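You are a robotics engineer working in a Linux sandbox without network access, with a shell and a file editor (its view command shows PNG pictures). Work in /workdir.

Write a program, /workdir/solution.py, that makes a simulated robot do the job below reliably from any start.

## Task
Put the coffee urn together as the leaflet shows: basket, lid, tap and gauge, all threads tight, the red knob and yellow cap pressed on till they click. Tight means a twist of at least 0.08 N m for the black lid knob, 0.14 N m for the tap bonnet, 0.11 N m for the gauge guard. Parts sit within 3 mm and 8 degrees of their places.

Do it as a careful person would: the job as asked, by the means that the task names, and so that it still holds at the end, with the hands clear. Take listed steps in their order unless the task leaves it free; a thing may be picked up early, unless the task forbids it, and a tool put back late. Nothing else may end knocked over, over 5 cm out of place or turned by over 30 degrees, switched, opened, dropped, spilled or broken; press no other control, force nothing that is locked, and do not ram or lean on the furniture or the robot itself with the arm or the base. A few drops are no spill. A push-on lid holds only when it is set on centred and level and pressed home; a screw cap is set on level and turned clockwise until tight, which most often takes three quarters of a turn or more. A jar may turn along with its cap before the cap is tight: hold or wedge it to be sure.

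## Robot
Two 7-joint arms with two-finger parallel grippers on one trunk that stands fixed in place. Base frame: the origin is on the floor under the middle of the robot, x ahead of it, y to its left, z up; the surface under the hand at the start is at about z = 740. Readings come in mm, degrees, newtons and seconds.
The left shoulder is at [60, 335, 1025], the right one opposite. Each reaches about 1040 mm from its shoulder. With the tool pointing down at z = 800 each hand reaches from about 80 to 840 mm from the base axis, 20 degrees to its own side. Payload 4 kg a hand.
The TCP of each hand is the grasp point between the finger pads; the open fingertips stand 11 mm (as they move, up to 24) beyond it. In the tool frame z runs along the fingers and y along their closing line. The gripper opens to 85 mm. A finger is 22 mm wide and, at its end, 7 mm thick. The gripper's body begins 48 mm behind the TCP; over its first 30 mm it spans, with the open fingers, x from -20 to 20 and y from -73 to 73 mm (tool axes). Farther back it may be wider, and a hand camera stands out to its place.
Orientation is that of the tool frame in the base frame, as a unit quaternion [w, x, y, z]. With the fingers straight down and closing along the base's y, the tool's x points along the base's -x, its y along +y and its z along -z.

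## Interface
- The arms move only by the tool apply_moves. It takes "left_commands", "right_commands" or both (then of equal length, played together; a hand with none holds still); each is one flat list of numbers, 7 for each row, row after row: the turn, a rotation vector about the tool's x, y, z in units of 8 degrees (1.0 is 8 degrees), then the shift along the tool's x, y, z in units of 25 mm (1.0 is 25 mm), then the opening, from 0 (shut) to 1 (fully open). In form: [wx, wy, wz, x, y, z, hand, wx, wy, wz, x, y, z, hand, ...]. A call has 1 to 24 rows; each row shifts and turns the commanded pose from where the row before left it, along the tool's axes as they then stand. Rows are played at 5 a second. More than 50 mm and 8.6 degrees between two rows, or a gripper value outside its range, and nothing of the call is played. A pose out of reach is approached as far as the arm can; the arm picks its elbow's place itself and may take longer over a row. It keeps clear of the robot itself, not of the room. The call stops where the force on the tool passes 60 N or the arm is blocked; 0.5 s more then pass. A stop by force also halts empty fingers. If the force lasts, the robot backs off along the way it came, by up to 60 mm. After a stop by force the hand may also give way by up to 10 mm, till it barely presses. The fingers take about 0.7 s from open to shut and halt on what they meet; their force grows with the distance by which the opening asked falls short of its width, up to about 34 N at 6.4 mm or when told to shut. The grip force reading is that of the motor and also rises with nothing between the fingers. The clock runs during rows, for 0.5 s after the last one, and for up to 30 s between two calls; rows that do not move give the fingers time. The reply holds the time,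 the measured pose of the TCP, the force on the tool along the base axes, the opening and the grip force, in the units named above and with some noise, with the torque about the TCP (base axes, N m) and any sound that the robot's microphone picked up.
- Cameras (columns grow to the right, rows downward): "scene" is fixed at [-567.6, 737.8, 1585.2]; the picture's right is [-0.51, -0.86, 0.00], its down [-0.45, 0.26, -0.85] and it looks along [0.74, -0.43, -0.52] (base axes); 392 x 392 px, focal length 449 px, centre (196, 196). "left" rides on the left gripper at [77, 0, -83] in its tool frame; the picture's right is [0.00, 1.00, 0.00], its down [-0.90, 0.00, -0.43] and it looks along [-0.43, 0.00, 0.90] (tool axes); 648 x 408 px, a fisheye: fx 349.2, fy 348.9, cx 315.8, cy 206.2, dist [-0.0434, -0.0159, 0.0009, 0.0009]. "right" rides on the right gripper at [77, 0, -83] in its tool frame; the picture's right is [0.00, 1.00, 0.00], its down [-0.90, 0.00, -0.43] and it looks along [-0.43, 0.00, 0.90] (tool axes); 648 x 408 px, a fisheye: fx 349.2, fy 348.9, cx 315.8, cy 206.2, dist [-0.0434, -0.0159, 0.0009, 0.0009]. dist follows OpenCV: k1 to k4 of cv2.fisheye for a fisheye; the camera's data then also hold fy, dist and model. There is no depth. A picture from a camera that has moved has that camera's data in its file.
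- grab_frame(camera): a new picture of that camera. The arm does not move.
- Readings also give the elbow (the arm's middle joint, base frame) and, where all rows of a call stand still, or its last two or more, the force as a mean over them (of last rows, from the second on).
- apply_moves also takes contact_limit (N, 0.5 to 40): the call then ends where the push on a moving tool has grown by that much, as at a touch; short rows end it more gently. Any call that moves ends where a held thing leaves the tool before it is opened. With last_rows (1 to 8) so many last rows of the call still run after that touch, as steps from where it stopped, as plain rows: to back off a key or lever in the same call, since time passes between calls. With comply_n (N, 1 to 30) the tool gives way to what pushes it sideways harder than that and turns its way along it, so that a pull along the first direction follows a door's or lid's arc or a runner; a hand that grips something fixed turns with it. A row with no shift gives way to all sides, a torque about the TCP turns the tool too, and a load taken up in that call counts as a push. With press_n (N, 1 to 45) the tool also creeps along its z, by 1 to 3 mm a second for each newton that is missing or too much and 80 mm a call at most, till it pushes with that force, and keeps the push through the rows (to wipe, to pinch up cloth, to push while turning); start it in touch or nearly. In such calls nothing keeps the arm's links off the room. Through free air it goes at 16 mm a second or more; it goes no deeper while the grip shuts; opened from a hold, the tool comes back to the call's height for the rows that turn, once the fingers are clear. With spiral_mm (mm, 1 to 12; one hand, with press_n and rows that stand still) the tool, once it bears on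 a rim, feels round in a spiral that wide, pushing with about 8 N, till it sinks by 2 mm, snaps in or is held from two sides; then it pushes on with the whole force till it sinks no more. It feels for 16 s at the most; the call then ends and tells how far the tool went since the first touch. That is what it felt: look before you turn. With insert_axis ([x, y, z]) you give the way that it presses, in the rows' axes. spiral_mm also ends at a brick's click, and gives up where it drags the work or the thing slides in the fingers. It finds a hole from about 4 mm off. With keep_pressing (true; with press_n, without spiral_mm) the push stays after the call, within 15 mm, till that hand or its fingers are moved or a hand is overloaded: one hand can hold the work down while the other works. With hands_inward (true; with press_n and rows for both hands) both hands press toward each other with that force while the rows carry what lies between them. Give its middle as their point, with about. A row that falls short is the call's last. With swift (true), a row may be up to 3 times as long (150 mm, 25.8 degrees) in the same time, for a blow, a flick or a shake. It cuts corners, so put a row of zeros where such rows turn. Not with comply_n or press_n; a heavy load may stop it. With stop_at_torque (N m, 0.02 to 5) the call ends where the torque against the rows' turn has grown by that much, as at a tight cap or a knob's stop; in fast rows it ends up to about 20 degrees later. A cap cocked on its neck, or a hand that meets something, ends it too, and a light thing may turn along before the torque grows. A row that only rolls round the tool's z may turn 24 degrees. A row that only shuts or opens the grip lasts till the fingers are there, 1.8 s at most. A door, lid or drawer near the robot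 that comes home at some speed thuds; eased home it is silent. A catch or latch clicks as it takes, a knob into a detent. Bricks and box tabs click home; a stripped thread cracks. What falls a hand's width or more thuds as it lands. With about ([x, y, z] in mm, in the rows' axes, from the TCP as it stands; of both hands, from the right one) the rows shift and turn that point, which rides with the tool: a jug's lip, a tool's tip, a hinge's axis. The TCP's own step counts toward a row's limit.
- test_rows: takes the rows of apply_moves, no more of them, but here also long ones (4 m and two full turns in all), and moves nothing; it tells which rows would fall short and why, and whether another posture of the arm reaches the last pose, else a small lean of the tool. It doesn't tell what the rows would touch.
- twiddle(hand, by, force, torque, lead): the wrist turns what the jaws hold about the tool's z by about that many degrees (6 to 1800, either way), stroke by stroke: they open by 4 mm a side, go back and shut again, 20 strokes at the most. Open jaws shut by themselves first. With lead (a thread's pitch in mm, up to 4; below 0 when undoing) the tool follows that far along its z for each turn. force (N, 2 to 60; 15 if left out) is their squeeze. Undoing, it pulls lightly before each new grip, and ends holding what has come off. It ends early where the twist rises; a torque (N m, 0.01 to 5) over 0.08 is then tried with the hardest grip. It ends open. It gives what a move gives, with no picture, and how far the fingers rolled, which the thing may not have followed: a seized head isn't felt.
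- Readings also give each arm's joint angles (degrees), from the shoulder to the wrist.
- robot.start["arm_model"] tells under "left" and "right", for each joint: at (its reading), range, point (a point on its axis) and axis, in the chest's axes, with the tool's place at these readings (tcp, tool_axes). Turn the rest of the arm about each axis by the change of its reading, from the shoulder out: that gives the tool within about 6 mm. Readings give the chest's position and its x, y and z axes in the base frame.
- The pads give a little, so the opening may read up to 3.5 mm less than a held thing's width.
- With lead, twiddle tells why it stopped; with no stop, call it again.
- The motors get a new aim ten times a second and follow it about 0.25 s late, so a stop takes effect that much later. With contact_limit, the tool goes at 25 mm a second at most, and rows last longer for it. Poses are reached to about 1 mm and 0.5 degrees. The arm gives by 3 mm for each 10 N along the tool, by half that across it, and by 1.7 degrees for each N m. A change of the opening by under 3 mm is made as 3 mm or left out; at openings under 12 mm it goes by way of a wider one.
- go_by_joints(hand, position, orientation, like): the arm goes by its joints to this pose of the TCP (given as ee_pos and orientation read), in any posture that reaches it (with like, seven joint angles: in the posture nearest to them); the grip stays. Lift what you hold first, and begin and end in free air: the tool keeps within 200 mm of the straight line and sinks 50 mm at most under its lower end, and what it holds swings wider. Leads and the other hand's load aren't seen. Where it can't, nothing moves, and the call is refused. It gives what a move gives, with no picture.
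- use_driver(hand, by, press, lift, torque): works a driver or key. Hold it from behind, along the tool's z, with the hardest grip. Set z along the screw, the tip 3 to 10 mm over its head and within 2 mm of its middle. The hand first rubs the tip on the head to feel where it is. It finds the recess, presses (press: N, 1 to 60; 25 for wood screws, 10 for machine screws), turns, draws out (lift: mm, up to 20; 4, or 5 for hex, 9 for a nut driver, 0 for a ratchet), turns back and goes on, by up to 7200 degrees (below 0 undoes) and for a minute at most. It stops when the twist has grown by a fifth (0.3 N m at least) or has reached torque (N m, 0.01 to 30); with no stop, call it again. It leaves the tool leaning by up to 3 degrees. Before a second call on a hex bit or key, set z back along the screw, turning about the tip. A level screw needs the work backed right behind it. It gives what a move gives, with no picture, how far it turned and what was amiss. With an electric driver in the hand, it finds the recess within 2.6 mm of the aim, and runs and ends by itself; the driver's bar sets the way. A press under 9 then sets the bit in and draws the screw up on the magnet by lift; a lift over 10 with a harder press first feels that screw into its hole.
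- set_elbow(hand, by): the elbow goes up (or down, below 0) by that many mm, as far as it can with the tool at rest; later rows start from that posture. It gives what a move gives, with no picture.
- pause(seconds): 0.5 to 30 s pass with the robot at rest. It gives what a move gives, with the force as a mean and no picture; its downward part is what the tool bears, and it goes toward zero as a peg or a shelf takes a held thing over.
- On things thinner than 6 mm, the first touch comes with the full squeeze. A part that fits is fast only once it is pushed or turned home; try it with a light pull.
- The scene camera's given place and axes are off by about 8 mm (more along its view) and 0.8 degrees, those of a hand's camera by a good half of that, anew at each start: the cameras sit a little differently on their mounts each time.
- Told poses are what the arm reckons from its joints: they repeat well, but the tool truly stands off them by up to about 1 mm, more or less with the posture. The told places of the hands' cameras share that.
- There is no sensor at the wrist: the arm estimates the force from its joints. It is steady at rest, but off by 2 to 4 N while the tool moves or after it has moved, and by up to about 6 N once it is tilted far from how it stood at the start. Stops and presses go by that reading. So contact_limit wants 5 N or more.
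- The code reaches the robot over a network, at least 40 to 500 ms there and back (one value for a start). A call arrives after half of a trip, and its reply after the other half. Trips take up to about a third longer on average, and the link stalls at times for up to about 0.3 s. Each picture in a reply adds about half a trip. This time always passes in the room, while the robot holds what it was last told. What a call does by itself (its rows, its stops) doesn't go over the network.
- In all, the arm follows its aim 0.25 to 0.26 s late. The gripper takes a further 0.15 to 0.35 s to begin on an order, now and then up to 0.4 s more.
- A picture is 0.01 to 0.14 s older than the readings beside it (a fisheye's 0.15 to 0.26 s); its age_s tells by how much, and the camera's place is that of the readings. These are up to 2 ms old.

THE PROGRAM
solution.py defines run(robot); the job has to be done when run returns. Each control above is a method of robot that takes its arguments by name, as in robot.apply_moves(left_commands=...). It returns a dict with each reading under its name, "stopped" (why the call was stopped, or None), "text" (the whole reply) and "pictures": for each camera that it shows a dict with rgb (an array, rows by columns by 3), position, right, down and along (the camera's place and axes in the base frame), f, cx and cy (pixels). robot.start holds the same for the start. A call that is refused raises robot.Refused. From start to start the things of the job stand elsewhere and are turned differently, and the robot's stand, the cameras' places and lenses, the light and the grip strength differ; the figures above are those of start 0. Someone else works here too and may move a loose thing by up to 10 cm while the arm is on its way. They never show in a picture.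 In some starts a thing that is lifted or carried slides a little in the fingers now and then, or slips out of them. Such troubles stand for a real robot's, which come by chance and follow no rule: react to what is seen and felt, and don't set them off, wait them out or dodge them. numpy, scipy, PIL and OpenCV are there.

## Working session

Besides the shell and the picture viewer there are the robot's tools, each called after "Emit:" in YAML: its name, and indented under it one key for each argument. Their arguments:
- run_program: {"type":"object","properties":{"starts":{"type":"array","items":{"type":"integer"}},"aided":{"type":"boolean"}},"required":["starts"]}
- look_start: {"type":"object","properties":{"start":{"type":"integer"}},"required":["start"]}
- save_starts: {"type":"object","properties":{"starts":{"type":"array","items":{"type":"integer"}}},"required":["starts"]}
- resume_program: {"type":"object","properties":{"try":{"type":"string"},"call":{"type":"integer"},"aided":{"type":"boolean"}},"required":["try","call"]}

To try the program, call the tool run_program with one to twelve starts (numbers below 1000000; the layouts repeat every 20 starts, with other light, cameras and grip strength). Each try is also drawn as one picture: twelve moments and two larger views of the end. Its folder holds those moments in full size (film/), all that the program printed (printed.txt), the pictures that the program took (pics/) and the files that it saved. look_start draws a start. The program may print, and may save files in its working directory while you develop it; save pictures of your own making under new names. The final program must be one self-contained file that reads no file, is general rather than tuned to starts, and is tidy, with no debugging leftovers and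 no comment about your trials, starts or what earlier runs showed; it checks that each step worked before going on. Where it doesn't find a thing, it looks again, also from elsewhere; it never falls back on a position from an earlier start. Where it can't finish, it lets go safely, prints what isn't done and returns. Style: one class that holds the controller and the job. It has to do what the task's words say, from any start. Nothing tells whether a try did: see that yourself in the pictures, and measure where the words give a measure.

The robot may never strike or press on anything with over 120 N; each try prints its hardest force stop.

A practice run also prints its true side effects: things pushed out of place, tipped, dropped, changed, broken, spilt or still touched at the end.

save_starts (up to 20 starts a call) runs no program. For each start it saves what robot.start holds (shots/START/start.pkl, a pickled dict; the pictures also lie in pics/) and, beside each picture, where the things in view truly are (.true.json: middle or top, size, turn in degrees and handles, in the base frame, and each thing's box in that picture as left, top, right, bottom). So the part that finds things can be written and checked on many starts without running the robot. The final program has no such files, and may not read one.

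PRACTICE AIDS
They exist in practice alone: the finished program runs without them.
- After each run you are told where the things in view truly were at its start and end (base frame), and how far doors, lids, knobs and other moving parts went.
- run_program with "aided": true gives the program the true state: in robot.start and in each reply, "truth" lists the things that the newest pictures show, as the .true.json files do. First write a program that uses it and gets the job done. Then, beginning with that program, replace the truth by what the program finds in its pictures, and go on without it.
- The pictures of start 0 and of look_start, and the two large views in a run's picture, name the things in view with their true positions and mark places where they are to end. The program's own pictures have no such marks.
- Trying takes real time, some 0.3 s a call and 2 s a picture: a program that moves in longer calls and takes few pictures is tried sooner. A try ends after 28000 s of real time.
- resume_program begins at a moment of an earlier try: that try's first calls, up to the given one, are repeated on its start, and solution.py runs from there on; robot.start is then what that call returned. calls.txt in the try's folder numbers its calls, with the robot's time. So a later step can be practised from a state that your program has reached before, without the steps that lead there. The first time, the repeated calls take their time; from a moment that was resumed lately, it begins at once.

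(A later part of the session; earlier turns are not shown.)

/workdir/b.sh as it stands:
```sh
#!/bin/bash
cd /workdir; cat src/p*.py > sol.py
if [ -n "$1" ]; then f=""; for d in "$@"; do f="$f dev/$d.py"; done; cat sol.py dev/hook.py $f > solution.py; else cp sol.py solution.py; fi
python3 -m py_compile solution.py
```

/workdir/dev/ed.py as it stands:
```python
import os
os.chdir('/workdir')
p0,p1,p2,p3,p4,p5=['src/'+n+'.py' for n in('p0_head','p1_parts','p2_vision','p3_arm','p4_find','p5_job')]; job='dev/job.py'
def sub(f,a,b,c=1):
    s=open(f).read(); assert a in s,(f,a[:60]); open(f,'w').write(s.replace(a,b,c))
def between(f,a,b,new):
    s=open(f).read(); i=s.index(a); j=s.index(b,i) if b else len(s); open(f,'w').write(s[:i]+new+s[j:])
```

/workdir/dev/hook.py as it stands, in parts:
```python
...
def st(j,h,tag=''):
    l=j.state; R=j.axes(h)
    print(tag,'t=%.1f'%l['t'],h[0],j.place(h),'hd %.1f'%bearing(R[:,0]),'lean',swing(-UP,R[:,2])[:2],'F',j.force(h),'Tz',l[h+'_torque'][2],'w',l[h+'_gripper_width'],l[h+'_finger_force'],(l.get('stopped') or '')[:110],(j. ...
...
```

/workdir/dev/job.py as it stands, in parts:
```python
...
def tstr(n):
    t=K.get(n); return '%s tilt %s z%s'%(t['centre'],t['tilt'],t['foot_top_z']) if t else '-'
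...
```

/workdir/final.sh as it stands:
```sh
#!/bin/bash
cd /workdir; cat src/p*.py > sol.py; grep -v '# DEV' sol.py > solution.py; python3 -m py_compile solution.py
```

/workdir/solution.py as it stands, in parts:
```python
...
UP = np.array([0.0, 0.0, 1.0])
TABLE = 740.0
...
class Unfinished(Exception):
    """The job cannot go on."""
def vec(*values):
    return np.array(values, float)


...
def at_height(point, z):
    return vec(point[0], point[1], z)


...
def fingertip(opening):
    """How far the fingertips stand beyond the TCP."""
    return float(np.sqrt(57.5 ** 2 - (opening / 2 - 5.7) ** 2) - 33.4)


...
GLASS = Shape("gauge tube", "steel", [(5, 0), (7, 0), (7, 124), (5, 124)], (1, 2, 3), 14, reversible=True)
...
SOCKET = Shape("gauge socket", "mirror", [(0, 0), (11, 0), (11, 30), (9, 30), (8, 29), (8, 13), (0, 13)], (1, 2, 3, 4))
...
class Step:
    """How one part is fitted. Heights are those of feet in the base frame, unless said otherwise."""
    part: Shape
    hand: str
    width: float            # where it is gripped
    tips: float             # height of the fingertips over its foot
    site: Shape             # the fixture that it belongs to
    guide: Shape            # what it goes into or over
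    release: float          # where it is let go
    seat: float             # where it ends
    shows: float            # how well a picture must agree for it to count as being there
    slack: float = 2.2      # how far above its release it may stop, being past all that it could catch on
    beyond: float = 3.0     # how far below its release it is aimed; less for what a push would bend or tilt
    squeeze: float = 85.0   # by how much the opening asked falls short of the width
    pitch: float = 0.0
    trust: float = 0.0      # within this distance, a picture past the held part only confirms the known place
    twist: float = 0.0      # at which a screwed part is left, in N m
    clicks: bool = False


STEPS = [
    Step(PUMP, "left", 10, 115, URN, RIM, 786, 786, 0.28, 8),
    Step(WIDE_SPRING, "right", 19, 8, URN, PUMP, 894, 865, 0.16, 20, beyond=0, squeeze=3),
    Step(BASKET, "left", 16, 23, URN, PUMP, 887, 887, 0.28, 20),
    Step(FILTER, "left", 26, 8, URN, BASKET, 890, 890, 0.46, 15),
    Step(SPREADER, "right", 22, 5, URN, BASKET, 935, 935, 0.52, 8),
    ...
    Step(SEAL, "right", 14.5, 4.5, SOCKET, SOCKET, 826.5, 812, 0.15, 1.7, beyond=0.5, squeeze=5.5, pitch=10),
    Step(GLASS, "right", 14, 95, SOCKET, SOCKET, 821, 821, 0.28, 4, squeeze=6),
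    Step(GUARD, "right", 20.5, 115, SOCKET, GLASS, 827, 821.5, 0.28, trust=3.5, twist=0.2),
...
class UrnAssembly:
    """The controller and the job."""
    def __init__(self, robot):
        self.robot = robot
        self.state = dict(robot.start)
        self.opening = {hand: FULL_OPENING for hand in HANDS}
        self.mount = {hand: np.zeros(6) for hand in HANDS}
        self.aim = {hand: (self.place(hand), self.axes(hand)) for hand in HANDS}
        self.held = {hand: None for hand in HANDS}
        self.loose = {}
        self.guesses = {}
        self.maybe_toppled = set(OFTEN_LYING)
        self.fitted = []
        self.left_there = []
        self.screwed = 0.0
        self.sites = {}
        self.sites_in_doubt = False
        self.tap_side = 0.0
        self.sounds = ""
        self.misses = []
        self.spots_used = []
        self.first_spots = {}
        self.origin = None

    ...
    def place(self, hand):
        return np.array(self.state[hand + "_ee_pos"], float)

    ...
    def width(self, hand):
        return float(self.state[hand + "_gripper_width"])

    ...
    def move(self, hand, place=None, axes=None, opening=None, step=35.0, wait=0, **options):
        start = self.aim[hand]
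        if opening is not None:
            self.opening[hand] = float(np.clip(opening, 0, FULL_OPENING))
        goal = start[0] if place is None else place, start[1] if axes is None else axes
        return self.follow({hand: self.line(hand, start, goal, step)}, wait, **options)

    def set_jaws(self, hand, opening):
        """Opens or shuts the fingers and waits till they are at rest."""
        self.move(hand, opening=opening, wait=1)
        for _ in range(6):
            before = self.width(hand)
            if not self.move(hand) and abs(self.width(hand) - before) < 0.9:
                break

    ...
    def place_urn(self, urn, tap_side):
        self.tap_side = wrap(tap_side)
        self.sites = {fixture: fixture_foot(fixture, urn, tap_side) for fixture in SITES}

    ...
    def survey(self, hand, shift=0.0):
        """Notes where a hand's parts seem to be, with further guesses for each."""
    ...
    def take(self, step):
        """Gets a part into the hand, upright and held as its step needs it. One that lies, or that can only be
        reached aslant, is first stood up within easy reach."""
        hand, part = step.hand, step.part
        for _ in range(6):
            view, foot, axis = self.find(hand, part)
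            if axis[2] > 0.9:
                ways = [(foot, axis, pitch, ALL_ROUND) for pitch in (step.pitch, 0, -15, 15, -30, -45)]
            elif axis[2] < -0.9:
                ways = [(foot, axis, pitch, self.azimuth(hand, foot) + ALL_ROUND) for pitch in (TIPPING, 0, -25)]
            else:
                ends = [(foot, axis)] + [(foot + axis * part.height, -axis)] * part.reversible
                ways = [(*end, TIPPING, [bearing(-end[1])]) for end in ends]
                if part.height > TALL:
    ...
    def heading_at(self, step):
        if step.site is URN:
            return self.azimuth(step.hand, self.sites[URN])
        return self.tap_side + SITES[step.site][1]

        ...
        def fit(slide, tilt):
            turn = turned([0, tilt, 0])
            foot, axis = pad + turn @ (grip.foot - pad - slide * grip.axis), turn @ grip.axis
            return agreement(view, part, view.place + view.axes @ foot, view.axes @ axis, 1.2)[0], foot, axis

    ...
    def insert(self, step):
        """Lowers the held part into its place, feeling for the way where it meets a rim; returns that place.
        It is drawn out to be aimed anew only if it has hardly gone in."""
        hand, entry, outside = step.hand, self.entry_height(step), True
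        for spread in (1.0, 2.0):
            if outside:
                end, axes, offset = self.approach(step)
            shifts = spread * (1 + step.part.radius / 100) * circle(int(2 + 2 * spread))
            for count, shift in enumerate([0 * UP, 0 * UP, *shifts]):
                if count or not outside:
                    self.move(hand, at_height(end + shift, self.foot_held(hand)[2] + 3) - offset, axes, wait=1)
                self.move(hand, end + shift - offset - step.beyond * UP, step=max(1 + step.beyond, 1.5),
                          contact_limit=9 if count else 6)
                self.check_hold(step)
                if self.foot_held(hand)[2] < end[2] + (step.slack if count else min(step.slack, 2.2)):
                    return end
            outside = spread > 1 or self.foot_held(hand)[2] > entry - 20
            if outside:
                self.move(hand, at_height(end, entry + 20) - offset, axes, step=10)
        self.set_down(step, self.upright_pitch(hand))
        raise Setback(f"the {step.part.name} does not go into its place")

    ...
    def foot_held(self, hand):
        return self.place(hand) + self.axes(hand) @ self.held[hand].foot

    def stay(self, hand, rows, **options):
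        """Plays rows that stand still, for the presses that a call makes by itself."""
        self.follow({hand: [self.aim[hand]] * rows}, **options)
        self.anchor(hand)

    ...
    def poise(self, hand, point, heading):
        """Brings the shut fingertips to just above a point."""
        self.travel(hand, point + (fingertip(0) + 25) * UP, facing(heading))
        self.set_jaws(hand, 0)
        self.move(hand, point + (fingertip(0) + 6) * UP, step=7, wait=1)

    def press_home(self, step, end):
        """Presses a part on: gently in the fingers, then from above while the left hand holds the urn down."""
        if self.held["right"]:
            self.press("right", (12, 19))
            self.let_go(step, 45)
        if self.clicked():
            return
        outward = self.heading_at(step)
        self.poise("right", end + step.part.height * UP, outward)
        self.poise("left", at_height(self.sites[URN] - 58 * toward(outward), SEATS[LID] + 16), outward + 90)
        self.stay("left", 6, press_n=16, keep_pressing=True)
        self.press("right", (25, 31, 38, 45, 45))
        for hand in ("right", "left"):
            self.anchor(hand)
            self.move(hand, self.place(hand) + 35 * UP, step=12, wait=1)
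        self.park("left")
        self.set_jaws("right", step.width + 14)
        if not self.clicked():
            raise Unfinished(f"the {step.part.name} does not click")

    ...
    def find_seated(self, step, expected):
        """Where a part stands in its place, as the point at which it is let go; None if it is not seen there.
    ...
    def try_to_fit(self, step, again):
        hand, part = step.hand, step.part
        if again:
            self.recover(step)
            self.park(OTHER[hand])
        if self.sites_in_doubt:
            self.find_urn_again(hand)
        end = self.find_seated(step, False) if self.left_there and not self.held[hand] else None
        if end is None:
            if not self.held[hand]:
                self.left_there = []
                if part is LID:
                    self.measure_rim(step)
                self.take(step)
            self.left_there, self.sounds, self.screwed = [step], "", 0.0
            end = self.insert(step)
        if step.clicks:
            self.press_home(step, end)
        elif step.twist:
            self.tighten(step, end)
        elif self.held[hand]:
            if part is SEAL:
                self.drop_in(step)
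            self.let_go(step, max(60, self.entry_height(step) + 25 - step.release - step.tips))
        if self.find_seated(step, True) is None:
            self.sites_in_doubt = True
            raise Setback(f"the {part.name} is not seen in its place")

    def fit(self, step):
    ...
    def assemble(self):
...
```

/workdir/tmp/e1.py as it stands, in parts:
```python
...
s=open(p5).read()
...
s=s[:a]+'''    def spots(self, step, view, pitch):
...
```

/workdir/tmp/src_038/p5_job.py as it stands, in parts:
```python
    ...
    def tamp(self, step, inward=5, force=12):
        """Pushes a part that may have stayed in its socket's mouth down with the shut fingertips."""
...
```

```bash
cd /workdir; PYTHONPATH=dev:$PYTHONPATH python3 - <<'EOF'
from ed import *
sub(p1,'''    pitch: float = 0.0
    trust''','''    push: float = 9.0       # with which it is lowered at last, if feeling round does not get it in
    pitch: float = 0.0
    trust''')
sub(p1,'''821, 821, 0.28, 4, squeeze=6)''','''821, 821, 0.28, 4, squeeze=6, push=20)''')
sub(p3,'''        self.screwed = 0.0
''','''        self.screwed = 0.0
        self.slid_home = False
''')
sub(p5,'''                self.move(hand, end + shift - offset - step.beyond * UP, step=max(1 + step.beyond, 1.5),
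                          contact_limit=9 if count else 6)
''','''                self.move(hand, end + shift - offset - step.beyond * UP, step=max(1 + step.beyond, 1.5),
                          contact_limit=step.push if spread > 1 and count == 1 else 9 if count else 6)
''')
sub(p5,'''                if self.foot_held(hand)[2] < end[2] + (step.slack if count else min(step.slack, 2.2)):
                    return end
''','''                short = self.foot_held(hand)[2] - end[2]
                if short < (step.slack if count else min(step.slack, 2.2)):
                    self.slid_home = spread == 1 and count == 0 and short < 1.5
                    return end
''')
sub(p5,'''    def press_home(self, step, end):''','''    def tamp(self, step, end):
        """Presses on a standing part with the shut fingertips till its top is as low as it should be."""
        hand, top = step.hand, at_height(end, step.seat + step.part.height)
        self.poise(hand, top + 5 * UP, self.heading_at(step))
        for force in (8, 14, 19, 24):
            self.stay(hand, 8, press_n=force)
            st(self, hand, '   tamp %d' % force)  # DEV
            home = self.place(hand)[2] - fingertip(0) < top[2] + 1.5
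            if home:
                break
        self.move(hand, top + (fingertip(0) + 32) * UP, step=8, wait=1)
        self.set_jaws(hand, step.width + 14)
        if not home:
            raise Unfinished(f"the {step.part.name} does not go home")

    def press_home(self, step, end):''')
sub(p5,'''        hand, part = step.hand, step.part
        if again:
''','''        hand, part, self.slid_home = step.hand, step.part, False
        if again:
''')
sub(p5,'''        if self.find_seated(step, True) is None:
''','''        if part is GLASS and not self.slid_home:
            self.tamp(step, end)
        if self.find_seated(step, True) is None:
''')
EOF
cat > dev/etamp2.py <<'EOF'
def run(robot):
    j=UrnAssembly(robot); h='right'; S={s.part:s for s in STEPS}; DEV.n=500; s=S[GLASS]
    j.mount[h]=vec(-1.16,0.11,-1.,-0.09,-0.22,0.02)
    j.opening[h]=8.0; j.opening['left']=j.width('left'); j.origin=vec(565,-276); j.place_urn(vec(494,-8,TABLE),-27); j.sites[SOCKET]=vec(527,-119.5,799); j.fitted=STEPS[:13]
    j.held[h]=SimpleNamespace(part=GLASS,foot=vec(0,0,95+fingertip(14)),axis=-UP,width=j.width(h))
    j.guesses[GLASS]=[]
    try:
        j.fit(s); print('  >> seal',tstr('gauge seal'),'glass',tstr('gauge tube'))
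        j.survey(h); j.assemble()
    except (Setback,Unfinished) as e: print('ABORT',e)
    print('END'+'\n'*2500)
EOF
./final.sh; awk 'length>120' solution.py; cp solution.py tmp/cand_052.py; ./b.sh _res job etamp2
```

```text
(no output)
```

Emit:
resume_program:
  try: "050_start213"
  call: 556
  aided: true

```text
start 213: the program ran to its end; ended at 1572 s after 198 calls; force stops 0; side effects: none; picture: runs/052_start213/film.png
truly, at the start (base frame, mm): coffee urn body middle [498.0, -39.0, 847.0], turned -3.0 degrees; pump tube middle [554.0, 188.0, 827.0], turned -92.0 degrees; wide basket spring middle [475.0, -241.0, 756.0], turned -90.0 degrees; coffee basket middle [375.0, 219.0, 769.0], turned -92.0 degrees; mesh filter middle [368.0, 355.0, 756.0], turned 85.0 degrees; water spreader middle [565.0, -276.0, 753.0], turned -90.0 degrees; urn lid middle [537.0, 331.0, 766.0], turned -92.0 degrees; seat cup middle [365.0, -241.0, 754.0], turned -90.0 degrees; tap stem middle [365.0, -306.0, 776.0], turned -90.0 degrees; narrow tap spring middle [340.0, -432.0, 755.0], turned -76.0 degrees; gauge seal middle [348.0, -527.0, 744.0], turned -53.0 degrees; gauge tube middle [590.0, -381.0, 807.0], turned -90.0 degrees; black lid knob middle [518.0, -517.0, 754.0], turned 12.0 degrees; tap bonnet middle [440.0, -301.0, 756.0], turned -90.0 degrees; red tap knob middle [435.0, -366.0, 760.0], turned -90.0 degrees; gauge guard middle [512.0, -391.0, 758.0], turned -106.0 degrees
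truly, at the end (base frame, mm): coffee urn body middle [526.0, -23.0, 847.0], turned 63.0 degrees; pump tube middle [496.0, -7.0, 868.0], turned -130.0 degrees; wide basket spring middle [496.0, -8.0, 876.0], turned -42.0 degrees; coffee basket middle [496.0, -7.0, 911.0], turned -107.0 degrees; mesh filter middle [496.0, -7.0, 901.0], turned 73.0 degrees; water spreader middle [496.0, -7.0, 943.0], turned -75.0 degrees; urn lid middle [495.0, -8.0, 967.0], turned -130.0 degrees; seat cup middle [615.0, -69.0, 821.0], turned -145.0 degrees; tap stem middle [615.0, -69.0, 849.0], turned -118.0 degrees; narrow tap spring middle [616.0, -70.0, 843.0], turned -94.0 degrees; gauge seal middle [528.0, -119.0, 816.0], turned -117.0 degrees; gauge tube middle [527.0, -119.0, 883.0], turned -169.0 degrees; black lid knob middle [495.0, -8.0, 991.0], turned 109.0 degrees; tap bonnet middle [615.0, -69.0, 847.0], turned -147.0 degrees; red tap knob middle [615.0, -69.0, 883.0], turned -117.0 degrees; gauge guard middle [527.0, -120.0, 887.0], turned 144.0 degrees
```

```bash
cd /workdir; cp tmp/final_050.py solution.py; grep -v '^$' runs/052_start213/printed.txt | cut -c1-230 | head -150
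```

```text
== gauge tube t=1128 call 0
   grip gauge tube 0.4 0.57 [7.25 0.   3.75] 3.9999999999426574
   aim gauge tube gauge socket 0.78 [ 527.53 -119.33  799.  ] [0.53 0.17 0.  ]
   true guide - inhand [528.0, -120.0, 945.0] tilt 0 z[883.0, 1008.0]
   lower gauge tube [ 0.35  0.72 12.92] t=1134.7 r [ 528.4 -118.7  953. ] hd -73.9 lean [0.05 0.25] F [-1.4 -0.2 -0.8] Tz -0.29 w 13.7 18.2 stopped in row 4 (right hand): the force on the tool changed by as much as was asked; the 
   lower gauge tube [ 0.51 -0.03  8.52] t=1137.8 r [ 527.7 -119.4  948.6] hd -74.3 lean [ 0.02 -0.16] F [-1.2  0.4 -0.7] Tz -0.05 w 13.7 18.3 stopped in row 5 (right hand): the force on the tool changed by as much as was asked; th
   lower gauge tube [ 1.21 -1.12  8.02] t=1140.9 r [ 528.4 -120.5  948.1] hd -73.7 lean [ 0.02 -0.16] F [-1.  -0.3  0.1] Tz -0.13 w 13.7 17.9 stopped in row 4 (right hand): the force on the tool changed by as much as was asked; th
   lower gauge tube [0.91 0.37 7.82] t=1143.9 r [ 528.1 -119.   947.9] hd -74.2 lean [ 0.02 -0.16] F [-1.4 -0.7 -0.2] Tz -0.09 w 13.7 18.5 stopped in row 4 (right hand): the force on the tool changed by as much as was asked; the c
   lower gauge tube [-0.88  0.38  7.62] t=1146.8 r [ 527.5 -119.   947.7] hd -74.2 lean [0.02 0.41] F [-1.3 -0.2 -0.3] Tz -0.19 w 13.7 17.8 stopped in row 4 (right hand): the force on the tool changed by as much as was asked; the 
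   lower gauge tube [-0.44 -1.91  7.11] t=1149.8 r [ 526.9 -121.1  947.2] hd -73.7 lean [-0.07 -0.09] F [-0.8 -0.3 -0.8] Tz -0.22 w 13.7 18.0 stopped in row 4 (right hand): the force on the tool changed by as much as was asked; th
   TRUE MOVED gauge seal [ 527. -120.  828.] -> [528.0, -119.0, 823.0] tilt 1 z[819.0, 828.0] t 1153.0
   grip gauge tube 0.46 0.6 [3.59 0.   2.94] 1.9999999999426927
   aim gauge tube gauge socket 0.73 [ 527.47 -119.68  799.  ] [-0.05 -0.35  0.  ]
   true guide - inhand [528.0, -120.0, 946.0] tilt 0 z[884.0, 1008.0]
   lower gauge tube [-0.04  0.4   6.82] t=1158.4 r [ 527.2 -118.8  946.9] hd -74.3 lean [-0.23 -0.11] F [-1.6  0.3  1.4] Tz -0.19 w 13.7 18.1 stopped in row 5 (right hand): the force on the tool changed by as much as was asked; th
   lower gauge tube [0.72 0.92 4.82] t=1161.4 r [ 528.  -119.8  944.9] hd -73.9 lean [ 0.5  -0.09] F [-3.6  0.9 12.6] Tz -0.2 w 13.7 18.5  
   lower gauge tube [1.74 0.59 4.32] t=1164.5 r [ 529.5 -119.9  944.4] hd -73.9 lean [0.39 0.14] F [-2.5  0.8 -0.2] Tz -0.11 w 13.7 17.8 stopped in row 3 (right hand): the force on the tool changed by as much as was asked; the com
   lower gauge tube [0.42 1.01 4.12] t=1167.5 r [ 527.8 -118.   944.2] hd -73.9 lean [-0.32 -0.05] F [-1.8  0.2 -0.6] Tz -0.13 w 13.7 17.8 stopped in row 3 (right hand): the force on the tool changed by as much as was asked; the c
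   lower gauge tube [-0.81  1.67  4.02] t=1170.4 r [ 526.  -118.1  944.1] hd -73.9 lean [ 0.05 -0.32] F [-1.8 -0.1 -0.8] Tz -0.12 w 13.7 18.2 stopped in row 3 (right hand): the force on the tool changed by as much as was asked; th
   lower gauge tube [-2.35  0.66  3.72] t=1173.2 r [ 525.5 -119.3  943.8] hd -73.9 lean [0.14 0.18] F [-1.2 -0.3  0.4] Tz -0.08 w 13.7 18.1 stopped in row 3 (right hand): the force on the tool changed by as much as was asked; the 
   tamp 8 t=1186.6 r [ 527.5 -119.7  972.4] hd -74.4 lean [ 0.27 -0.21] F [-0.7  0.2  7.8] Tz -0.05 w 0.0 27.0  
   tamp 14 t=1189.1 r [ 528.5 -119.4  967.8] hd -74.5 lean [ 0.3  -0.37] F [-1.4 -0.1 14.4] Tz -0.12 w 0.0 26.8  
   TRUE MOVED gauge seal [ 528. -119.  823.] -> [528.0, -119.0, 816.0] tilt 0 z[812.0, 821.0] t 1194.2
   seat gauge tube 0.75 0.28 [-1.27 -0.32 22.  ] True
   SEATED gauge tube [526.0, -120.0, 883.0] tilt 0 z[821.0, 945.0] want 821
  >> seal [528.0, -119.0, 816.0] tilt 0 z[812.0, 821.0] glass [526.0, -120.0, 883.0] tilt 0 z[821.0, 945.0]
   survey gauge cap [0.64, 0.0, 0.0, -0.0]
   survey gauge guard [0.36, 0.19, 0.14, 0.14]
== gauge guard t=1212 call 57
   confirm [0.46]
   found 0.37 [ 507.48 -390.    757.85] [-0.24 -0.97 -0.03] true [506.0, -390.0, 757.0] tilt 92 z[735.0, 780.0]
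   grips [321, 3, 4, 3, 3, 96, 108, 3, 4] [0. 0. 0.]
   hover gauge guard [ 523.22 -327.18  760.13] 0.31400246988024255 [-0.15 -0.68  0.  ] -104.05168719290367 25.0
   down [-0.62  0.09  0.07] t=1258.2 r [ 498.7 -422.5  772.9] hd -104.1 lean [24.03 -6.01] F [-0.6  0.8 -1.4] Tz -0.12 w 36.6 0.1  
   shut t=1261.2 r [ 498.8 -422.6  773.1] hd -104.0 lean [24.49 -6.4 ] F [-0.6  0.4 -1.2] Tz -0.27 w 19.6 37.4  
   lifted t=1262.9 r [ 499.4 -423.6  796.8] hd -103.9 lean [24.32 -6.36] F [-0.6  0.5 -1.3] Tz -0.27 w 19.6 36.8  
   held [-84.65  -0.    53.11] 19.6
      STOP stopped in row 4 (right hand): the held thing left the tool; the commanded pose is now the measured one 1264.6 w 38.1 0.0
gauge guard: the right arm was stopped on its way (stopped in row 4 (right hand): the held thing left the tool; the commanded pose is now the measured one); trying again
   TRUE MOVED gauge guard [ 506. -390.  757.] -> [503.0, -404.0, 757.0] tilt 92 z[735.0, 780.0] t 1277.5
   confirm [0.48, 0.12]
   found 0.41 [ 504.63 -403.74  757.85] [-0.25 -0.97 -0.03] true [503.0, -404.0, 757.0] tilt 92 z[735.0, 780.0]
   grips [346, 4, 4, 3, 3, 99, 106, 3, 4] [0. 0. 0.]
   hover gauge guard [ 520.18 -341.    760.13] 0.3238308647482631 [-0.73 -0.66  0.  ] -104.39704897498375 25.0
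   down [ 0.32 -0.12 -0.23] t=1292.5 r [ 496.6 -436.4  772.6] hd -104.4 lean [24.   -6.07] F [-0.8  0.6 -0.2] Tz -0.26 w 34.8 0.0  
   shut t=1295.2 r [ 496.7 -436.4  772.9] hd -104.3 lean [24.47 -6.28] F [-0.2  1.3  0.4] Tz -0.27 w 19.6 37.0  
   lifted t=1296.7 r [ 497.  -436.2  796.7] hd -104.3 lean [24.38 -6.35] F [-0.6 -0.2 -1.8] Tz -0.33 w 19.6 37.0  
   held [-84.76   0.    52.82] 19.6
   TRUE INHAND gauge guard [0.38 0.44 0.76] tilt 45 t 1303.8
   grip gauge guard 0.48 0.41 [0. 0. 0.] 0.0
   set down 4.0 [ 660. -156.  745.] [-0. -0.  1.] 16.611595871105997 [ 19.22 -64.44   0.  ]
   confirm [0.72, -0.0, -0.17]
   found 0.79 [ 660.58 -156.39  805.5 ] [0. 0. 1.] true [660.0, -157.0, 805.0] tilt 0 z[740.0, 871.0]
   grips [0, 0, 0, 2, 0, 0] [0. 0. 0.]
   hover gauge guard [ 661.27 -156.19  740.  ] 0.42183034277700215 [0.69 0.21 0.  ] 0.0 0.0
   down [ 0.03 -1.01 -0.12] t=1340.6 r [ 661.3 -157.2  878.8] hd 0.2 lean [-0.    0.11] F [-1.4  0.9 -0.3] Tz -0.2 w 37.7 0.1  
   shut t=1343.4 r [ 661.2 -157.3  879. ] hd 0.2 lean [-0.    0.11] F [-1.3  0.9  0.1] Tz -0.19 w 20.7 36.9  
   lifted t=1344.9 r [ 661.3 -156.4  902. ] hd 0.2 lean [-0.    0.23] F [-0.4 -0.1 -1.8] Tz -0.23 w 20.7 36.7  
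   held [  0.25  -0.   138.8 ] 20.7
   grip gauge guard 0.52 0.52 [0. 0. 0.] 0.0
   aim gauge guard gauge tube 0.54 [ 526.   -119.51  821.  ] [-1.48  0.16 22.  ]
   true guide [526.0, -120.0, 883.0] tilt 0 z[821.0, 945.0] inhand [524.0, -109.0, 1065.0] tilt 0 z[1000.0, 1131.0]
   lower gauge guard [ 0.17 -0.7   0.3 ] t=1361.5 r [ 527.8 -120.3  966.1] hd -74.2 lean [0.07 0.09] F [-2.1 -1.4  3.9] Tz -0.13 w 20.7 36.5  
   turn 220 t=1376.3 r [ 527.3 -119.3  963.3] hd -85.4 lean [0.16 0.01] F [-1.9 -1.   7.4] Tz -0.3 w 19.6 37.1  
   turn 440 t=1395.7 r [ 527.4 -119.   964.5] hd -85.5 lean [ 0.01 -0.16] F [-1.8 -0.3  5.4] Tz -0.18 w 19.2 36.5  
   turn 660 t=1415.2 r [ 527.4 -119.4  961.7] hd -85.4 lean [ 0.08 -0.08] F [-1.2  0.7  5.8] Tz -0.32 w 19.2 36.5  
   turn 880 t=1434.4 r [ 527.4 -118.9  961.4] hd -85.2 lean [ 0.01 -0.16] F [-1.9 -0.2  7.8] Tz -0.19 w 19.2 36.9  
   turn 1040 t=1448.1 r [ 528.3 -119.5  960.3] hd -25.3 lean [-0.03 -0.11] F [ 0.5 -1.1  5.5] Tz -0.13 w 19.2 36.7  
   turn 1049 t=1457.7 r [ 527.  -119.   960.7] hd 125.7 lean [0.05 0.1 ] F [-0.3  0.7 -0.9] Tz -0.34 w 20.7 36.5 stopped in row 3 (right hand): the torque grew by the amount asked; the commanded pose is now the measured one 
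   turn 1084 t=1466.2 r [ 527.3 -119.5  959.2] hd 99.7 lean [ 0.09 -0.07] F [ 0.   1.9 -1.7] Tz -0.44 w 20.7 36.5 stopped in row 10 (right hand): the torque grew by the amount asked; the commanded pose is now the measured on 
   turn 1097 t=1473.7 r [ 527.6 -119.9  959.6] hd 121.4 lean [-0.06 -0.1 ] F [-1.4  0.8 -0.7] Tz -0.29 w 19.2 36.7 stopped in row 5 (right hand): the torque grew by the amount asked; the commanded pose is now the measured one 
   turn 1112 t=1480.3 r [ 527.2 -119.   959.1] hd 120.4 lean [-0.01 -0.26] F [-1.2  1.4 -0.7] Tz -0.3 w 19.6 36.8 stopped in row 6 (right hand): the torque grew by the amount asked; the commanded pose is now the measured one 
   turn 1126 t=1487.8 r [ 527.3 -119.3  959.6] hd 120.3 lean [-0.17 -0.3 ] F [-1.8 -0.2 -0.4] Tz -0.47 w 19.6 36.5 stopped in row 6 (right hand): the torque grew by the amount asked; the commanded pose is now the measured one 
   seat gauge guard 0.48 0.28 [-0.9   1.06 22.5 ] True
   SEATED gauge guard [527.0, -120.0, 887.0] tilt 0 z[821.0, 952.0] want 821.5
== gauge cap t=1493 call 155
      ELBOW raised right 1496.5
   confirm [0.71]
   found 0.76 [ 369.72 -387.1   754.5 ] [0. 0. 1.] true -
   grips [1, 1, 127, 1, 192, 216] [0. 0. 0.]
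   hover gauge cap [ 369.51 -386.52  745.  ] 0.6794617552702565 [-0.22  0.58  0.  ] -15.0 0.0
   down [ 0.69 -0.38 -0.3 ] t=1511.2 r [ 370.2 -386.9  775.4] hd -14.9 lean [ 0.34 -0.04] F [-1.   0.7 -0.6] Tz -0.2 w 40.7 0.1  
   shut t=1514.2 r [ 371.1 -385.6  776.3] hd -14.8 lean [ 0.44 -0.17] F [-0.6  3.5  1.4] Tz -0.17 w 24.8 37.1  
   lifted t=1515.6 r [ 370.1 -387.   799. ] hd -14.9 lean [ 0.33 -0.16] F [-1.   1.  -1.6] Tz -0.26 w 24.8 36.4  
   held [-0.74 -0.   30.4 ] 24.8
   grip gauge cap 0.15 0.39 [0. 0. 4.] 0.0
   ADOPTED
   aim gauge cap gauge guard 0.61 [ 527.73 -119.92  821.5 ] [ 0.26 -0.24 22.5 ]
   true guide [527.0, -120.0, 887.0] tilt 0 z[821.0, 952.0] inhand -
   lower gauge cap [ 0.33 -0.12  1.  ] t=1526.5 r [ 528.1 -120.5  983.4] hd -74.2 lean [-0.02  0.16] F [0.4 0.3 0.5] Tz -0.21 w 24.8 37.2 stopped in row 4 (right hand): the force on the tool changed by as much as was asked; the co
   press 12 t=1528.4 r [ 528.8 -120.2  983.4] hd -74.2 lean [ 0.04 -0.32] F [-1.2 -0.9 12.2] Tz -0.21 w 24.8 36.7  
   press 19 t=1530.3 r [ 529.2 -119.8  983.1] hd -74.2 lean [ 0.09 -0.64] F [-0.9 -0.6 18. ] Tz -0.22 w 24.8 36.3  
   steady t=1553.6 l [477.9  47.7 986.2] hd 16.0 lean [-0.29 -0.39] F [-3.   1.1 16.2] Tz -0.01 w 0.0 28.5  
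      HEARD snap t 1555.5
   press 25 t=1555.5 r [ 527.1 -119.9  989.2] hd -74.2 lean [ 0.25 -0.62] F [-5.5 -3.1 23.4] Tz -0.16 w 0.0 26.8  snap
   steady t=1555.5 l [477.9  47.7 986.2] hd 16.0 lean [-0.28 -0.5 ] F [-2.1  0.8 15.6] Tz 0.0 w 0.0 28.8  snap
   seat gauge cap 0.66 0.2 [  0.17   1.22 147.  ] True
   SEATED gauge cap - want 946
END
```

View /workdir/runs/052_start213/film.png

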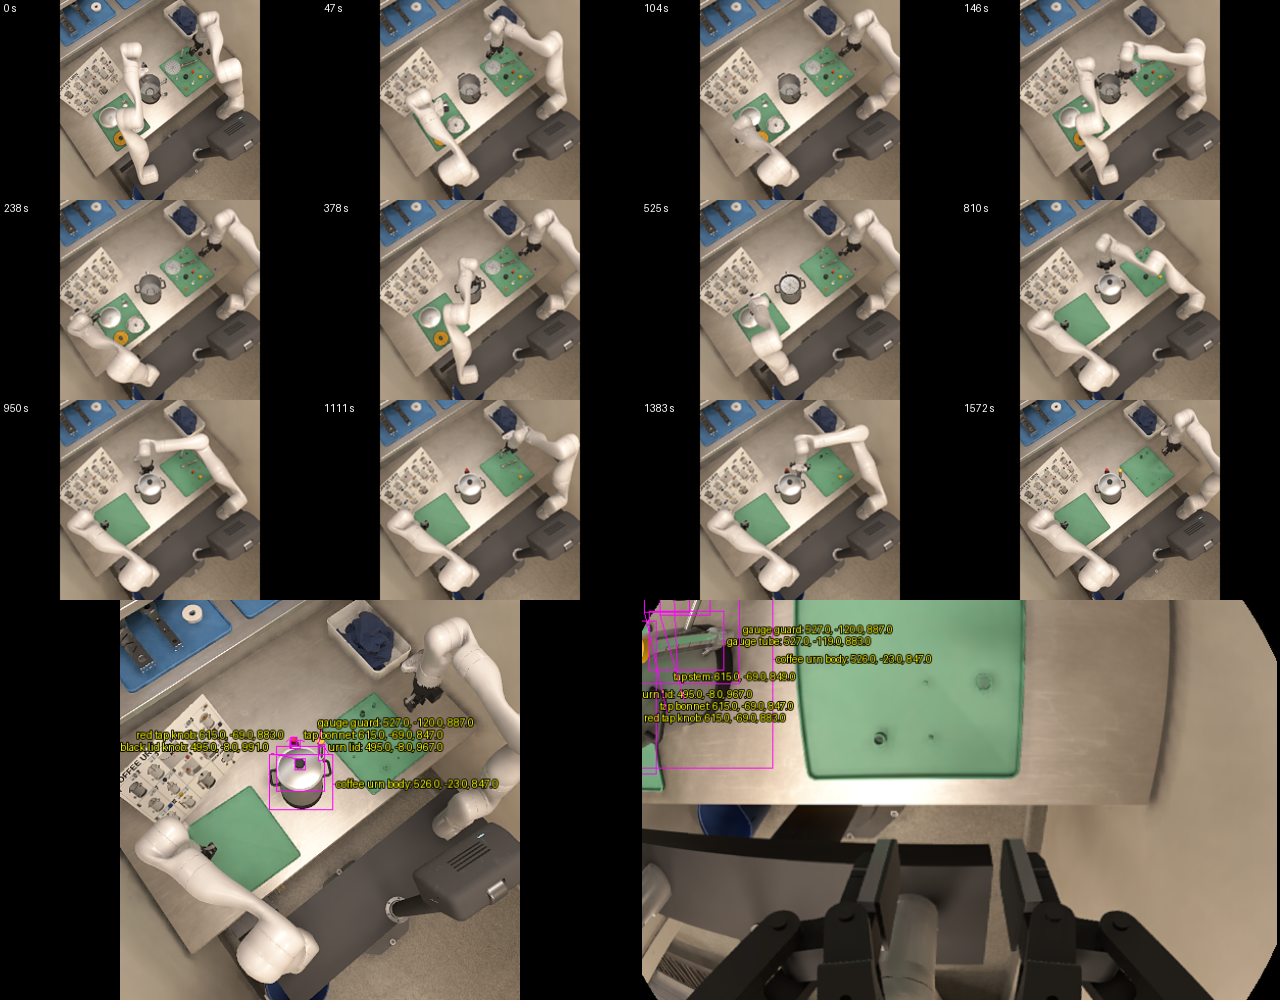

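```bash
cd /workdir; PYTHONPATH=dev:$PYTHONPATH python3 - <<'EOF'
from ed import *
sub(p5,'''        hand, part, self.slid_home = step.hand, step.part, False
''','''        hand, part = step.hand, step.part
        self.slid_home = False
''')
EOF
./final.sh; awk 'length>120' solution.py; cp solution.py tmp/final_053.py; rm -rf tmp/src_053; cp -r src tmp/src_053; diff tmp/final_050.py solution.py; python3 -m pyflakes solution.py 2>&1 | head; grep -n 'DEV\| st(' solution.py
```

```text
96a97,98
> # The same for the parts that end deep in a socket, once the light's cast is taken off the picture.
> SHADED_HUES = {"orange": (16, 9, 0.26), "blue": (227, 12, 0.2)}
198a201
>     push: float = 9.0       # with which it is lowered at last, if feeling round does not get it in
219c222
<     Step(GLASS, "right", 14, 95, SOCKET, SOCKET, 821, 821, 0.28, 4, squeeze=6),
---
>     Step(GLASS, "right", 14, 95, SOCKET, SOCKET, 821, 821, 0.28, 4, squeeze=6, push=20),
353a357,360
> def hue_fit(hue, saturation, middle, spread, least):
>     return ramp(abs(wrap(hue - middle)), spread + 6, spread) * ramp(saturation, least, least + 0.14)
> 
> 
360,361c367
<             middle, spread, least = HUES[colour]
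<             fit = ramp(abs(wrap(hue - middle)), spread + 6, spread) * ramp(saturation, least, least + 0.14)
---
>             fit = hue_fit(hue, saturation, *HUES[colour])
372a379,387
> def allow_for_shade(view, colour):
>     """Lets a colour count in a view also as it shows in deep shade, where the light's cast may outweigh it."""
>     plain = view.free & (colour_map(view, "green") < 0.1) & (view.image.max(2) < 250)
>     image = view.image + 4
>     cast = np.exp(np.median(np.log(image[plain] / image[plain].mean(1, keepdims=True)), 0))
>     hue, saturation, _ = cv2.split(cv2.cvtColor(np.maximum(image / cast - 4, 0) / 255, cv2.COLOR_RGB2HSV))
>     view.maps[colour] = np.maximum(colour_map(view, colour), hue_fit(hue, saturation, *SHADED_HUES[colour]) * view.free)
> 
> 
738a754
>         self.slid_home = False
1492c1508
<                           contact_limit=9 if count else 6)
---
>                           contact_limit=step.push if spread > 1 and count == 1 else 9 if count else 6)
1494c1510,1512
<                 if self.foot_held(hand)[2] < end[2] + (step.slack if count else min(step.slack, 2.2)):
---
>                 short = self.foot_held(hand)[2] - end[2]
>                 if short < (step.slack if count else min(step.slack, 2.2)):
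>                     self.slid_home = spread == 1 and count == 0 and short < 1.5
1534a1553,1566
>     def tamp(self, step, end):
>         """Presses on a standing part with the shut fingertips till its top is as low as it should be."""
>         hand, top = step.hand, at_height(end, step.seat + step.part.height)
>         self.poise(hand, top + 5 * UP, self.heading_at(step))
>         for force in (8, 14, 19, 24):
>             self.stay(hand, 8, press_n=force)
>             home = self.place(hand)[2] - fingertip(0) < top[2] + 1.5
>             if home:
>                 break
>         self.move(hand, top + (fingertip(0) + 32) * UP, step=8, wait=1)
>         self.set_jaws(hand, step.width + 14)
>         if not home:
>             raise Unfinished(f"the {step.part.name} does not go home")
> 
1613a1646
>                 allow_for_shade(view, part.colour)
1661a1695
>         self.slid_home = False
1683a1718,1719
>         if part is GLASS and not self.slid_home:
>             self.tamp(step, end)
python3.13: No module named pyflakes
```

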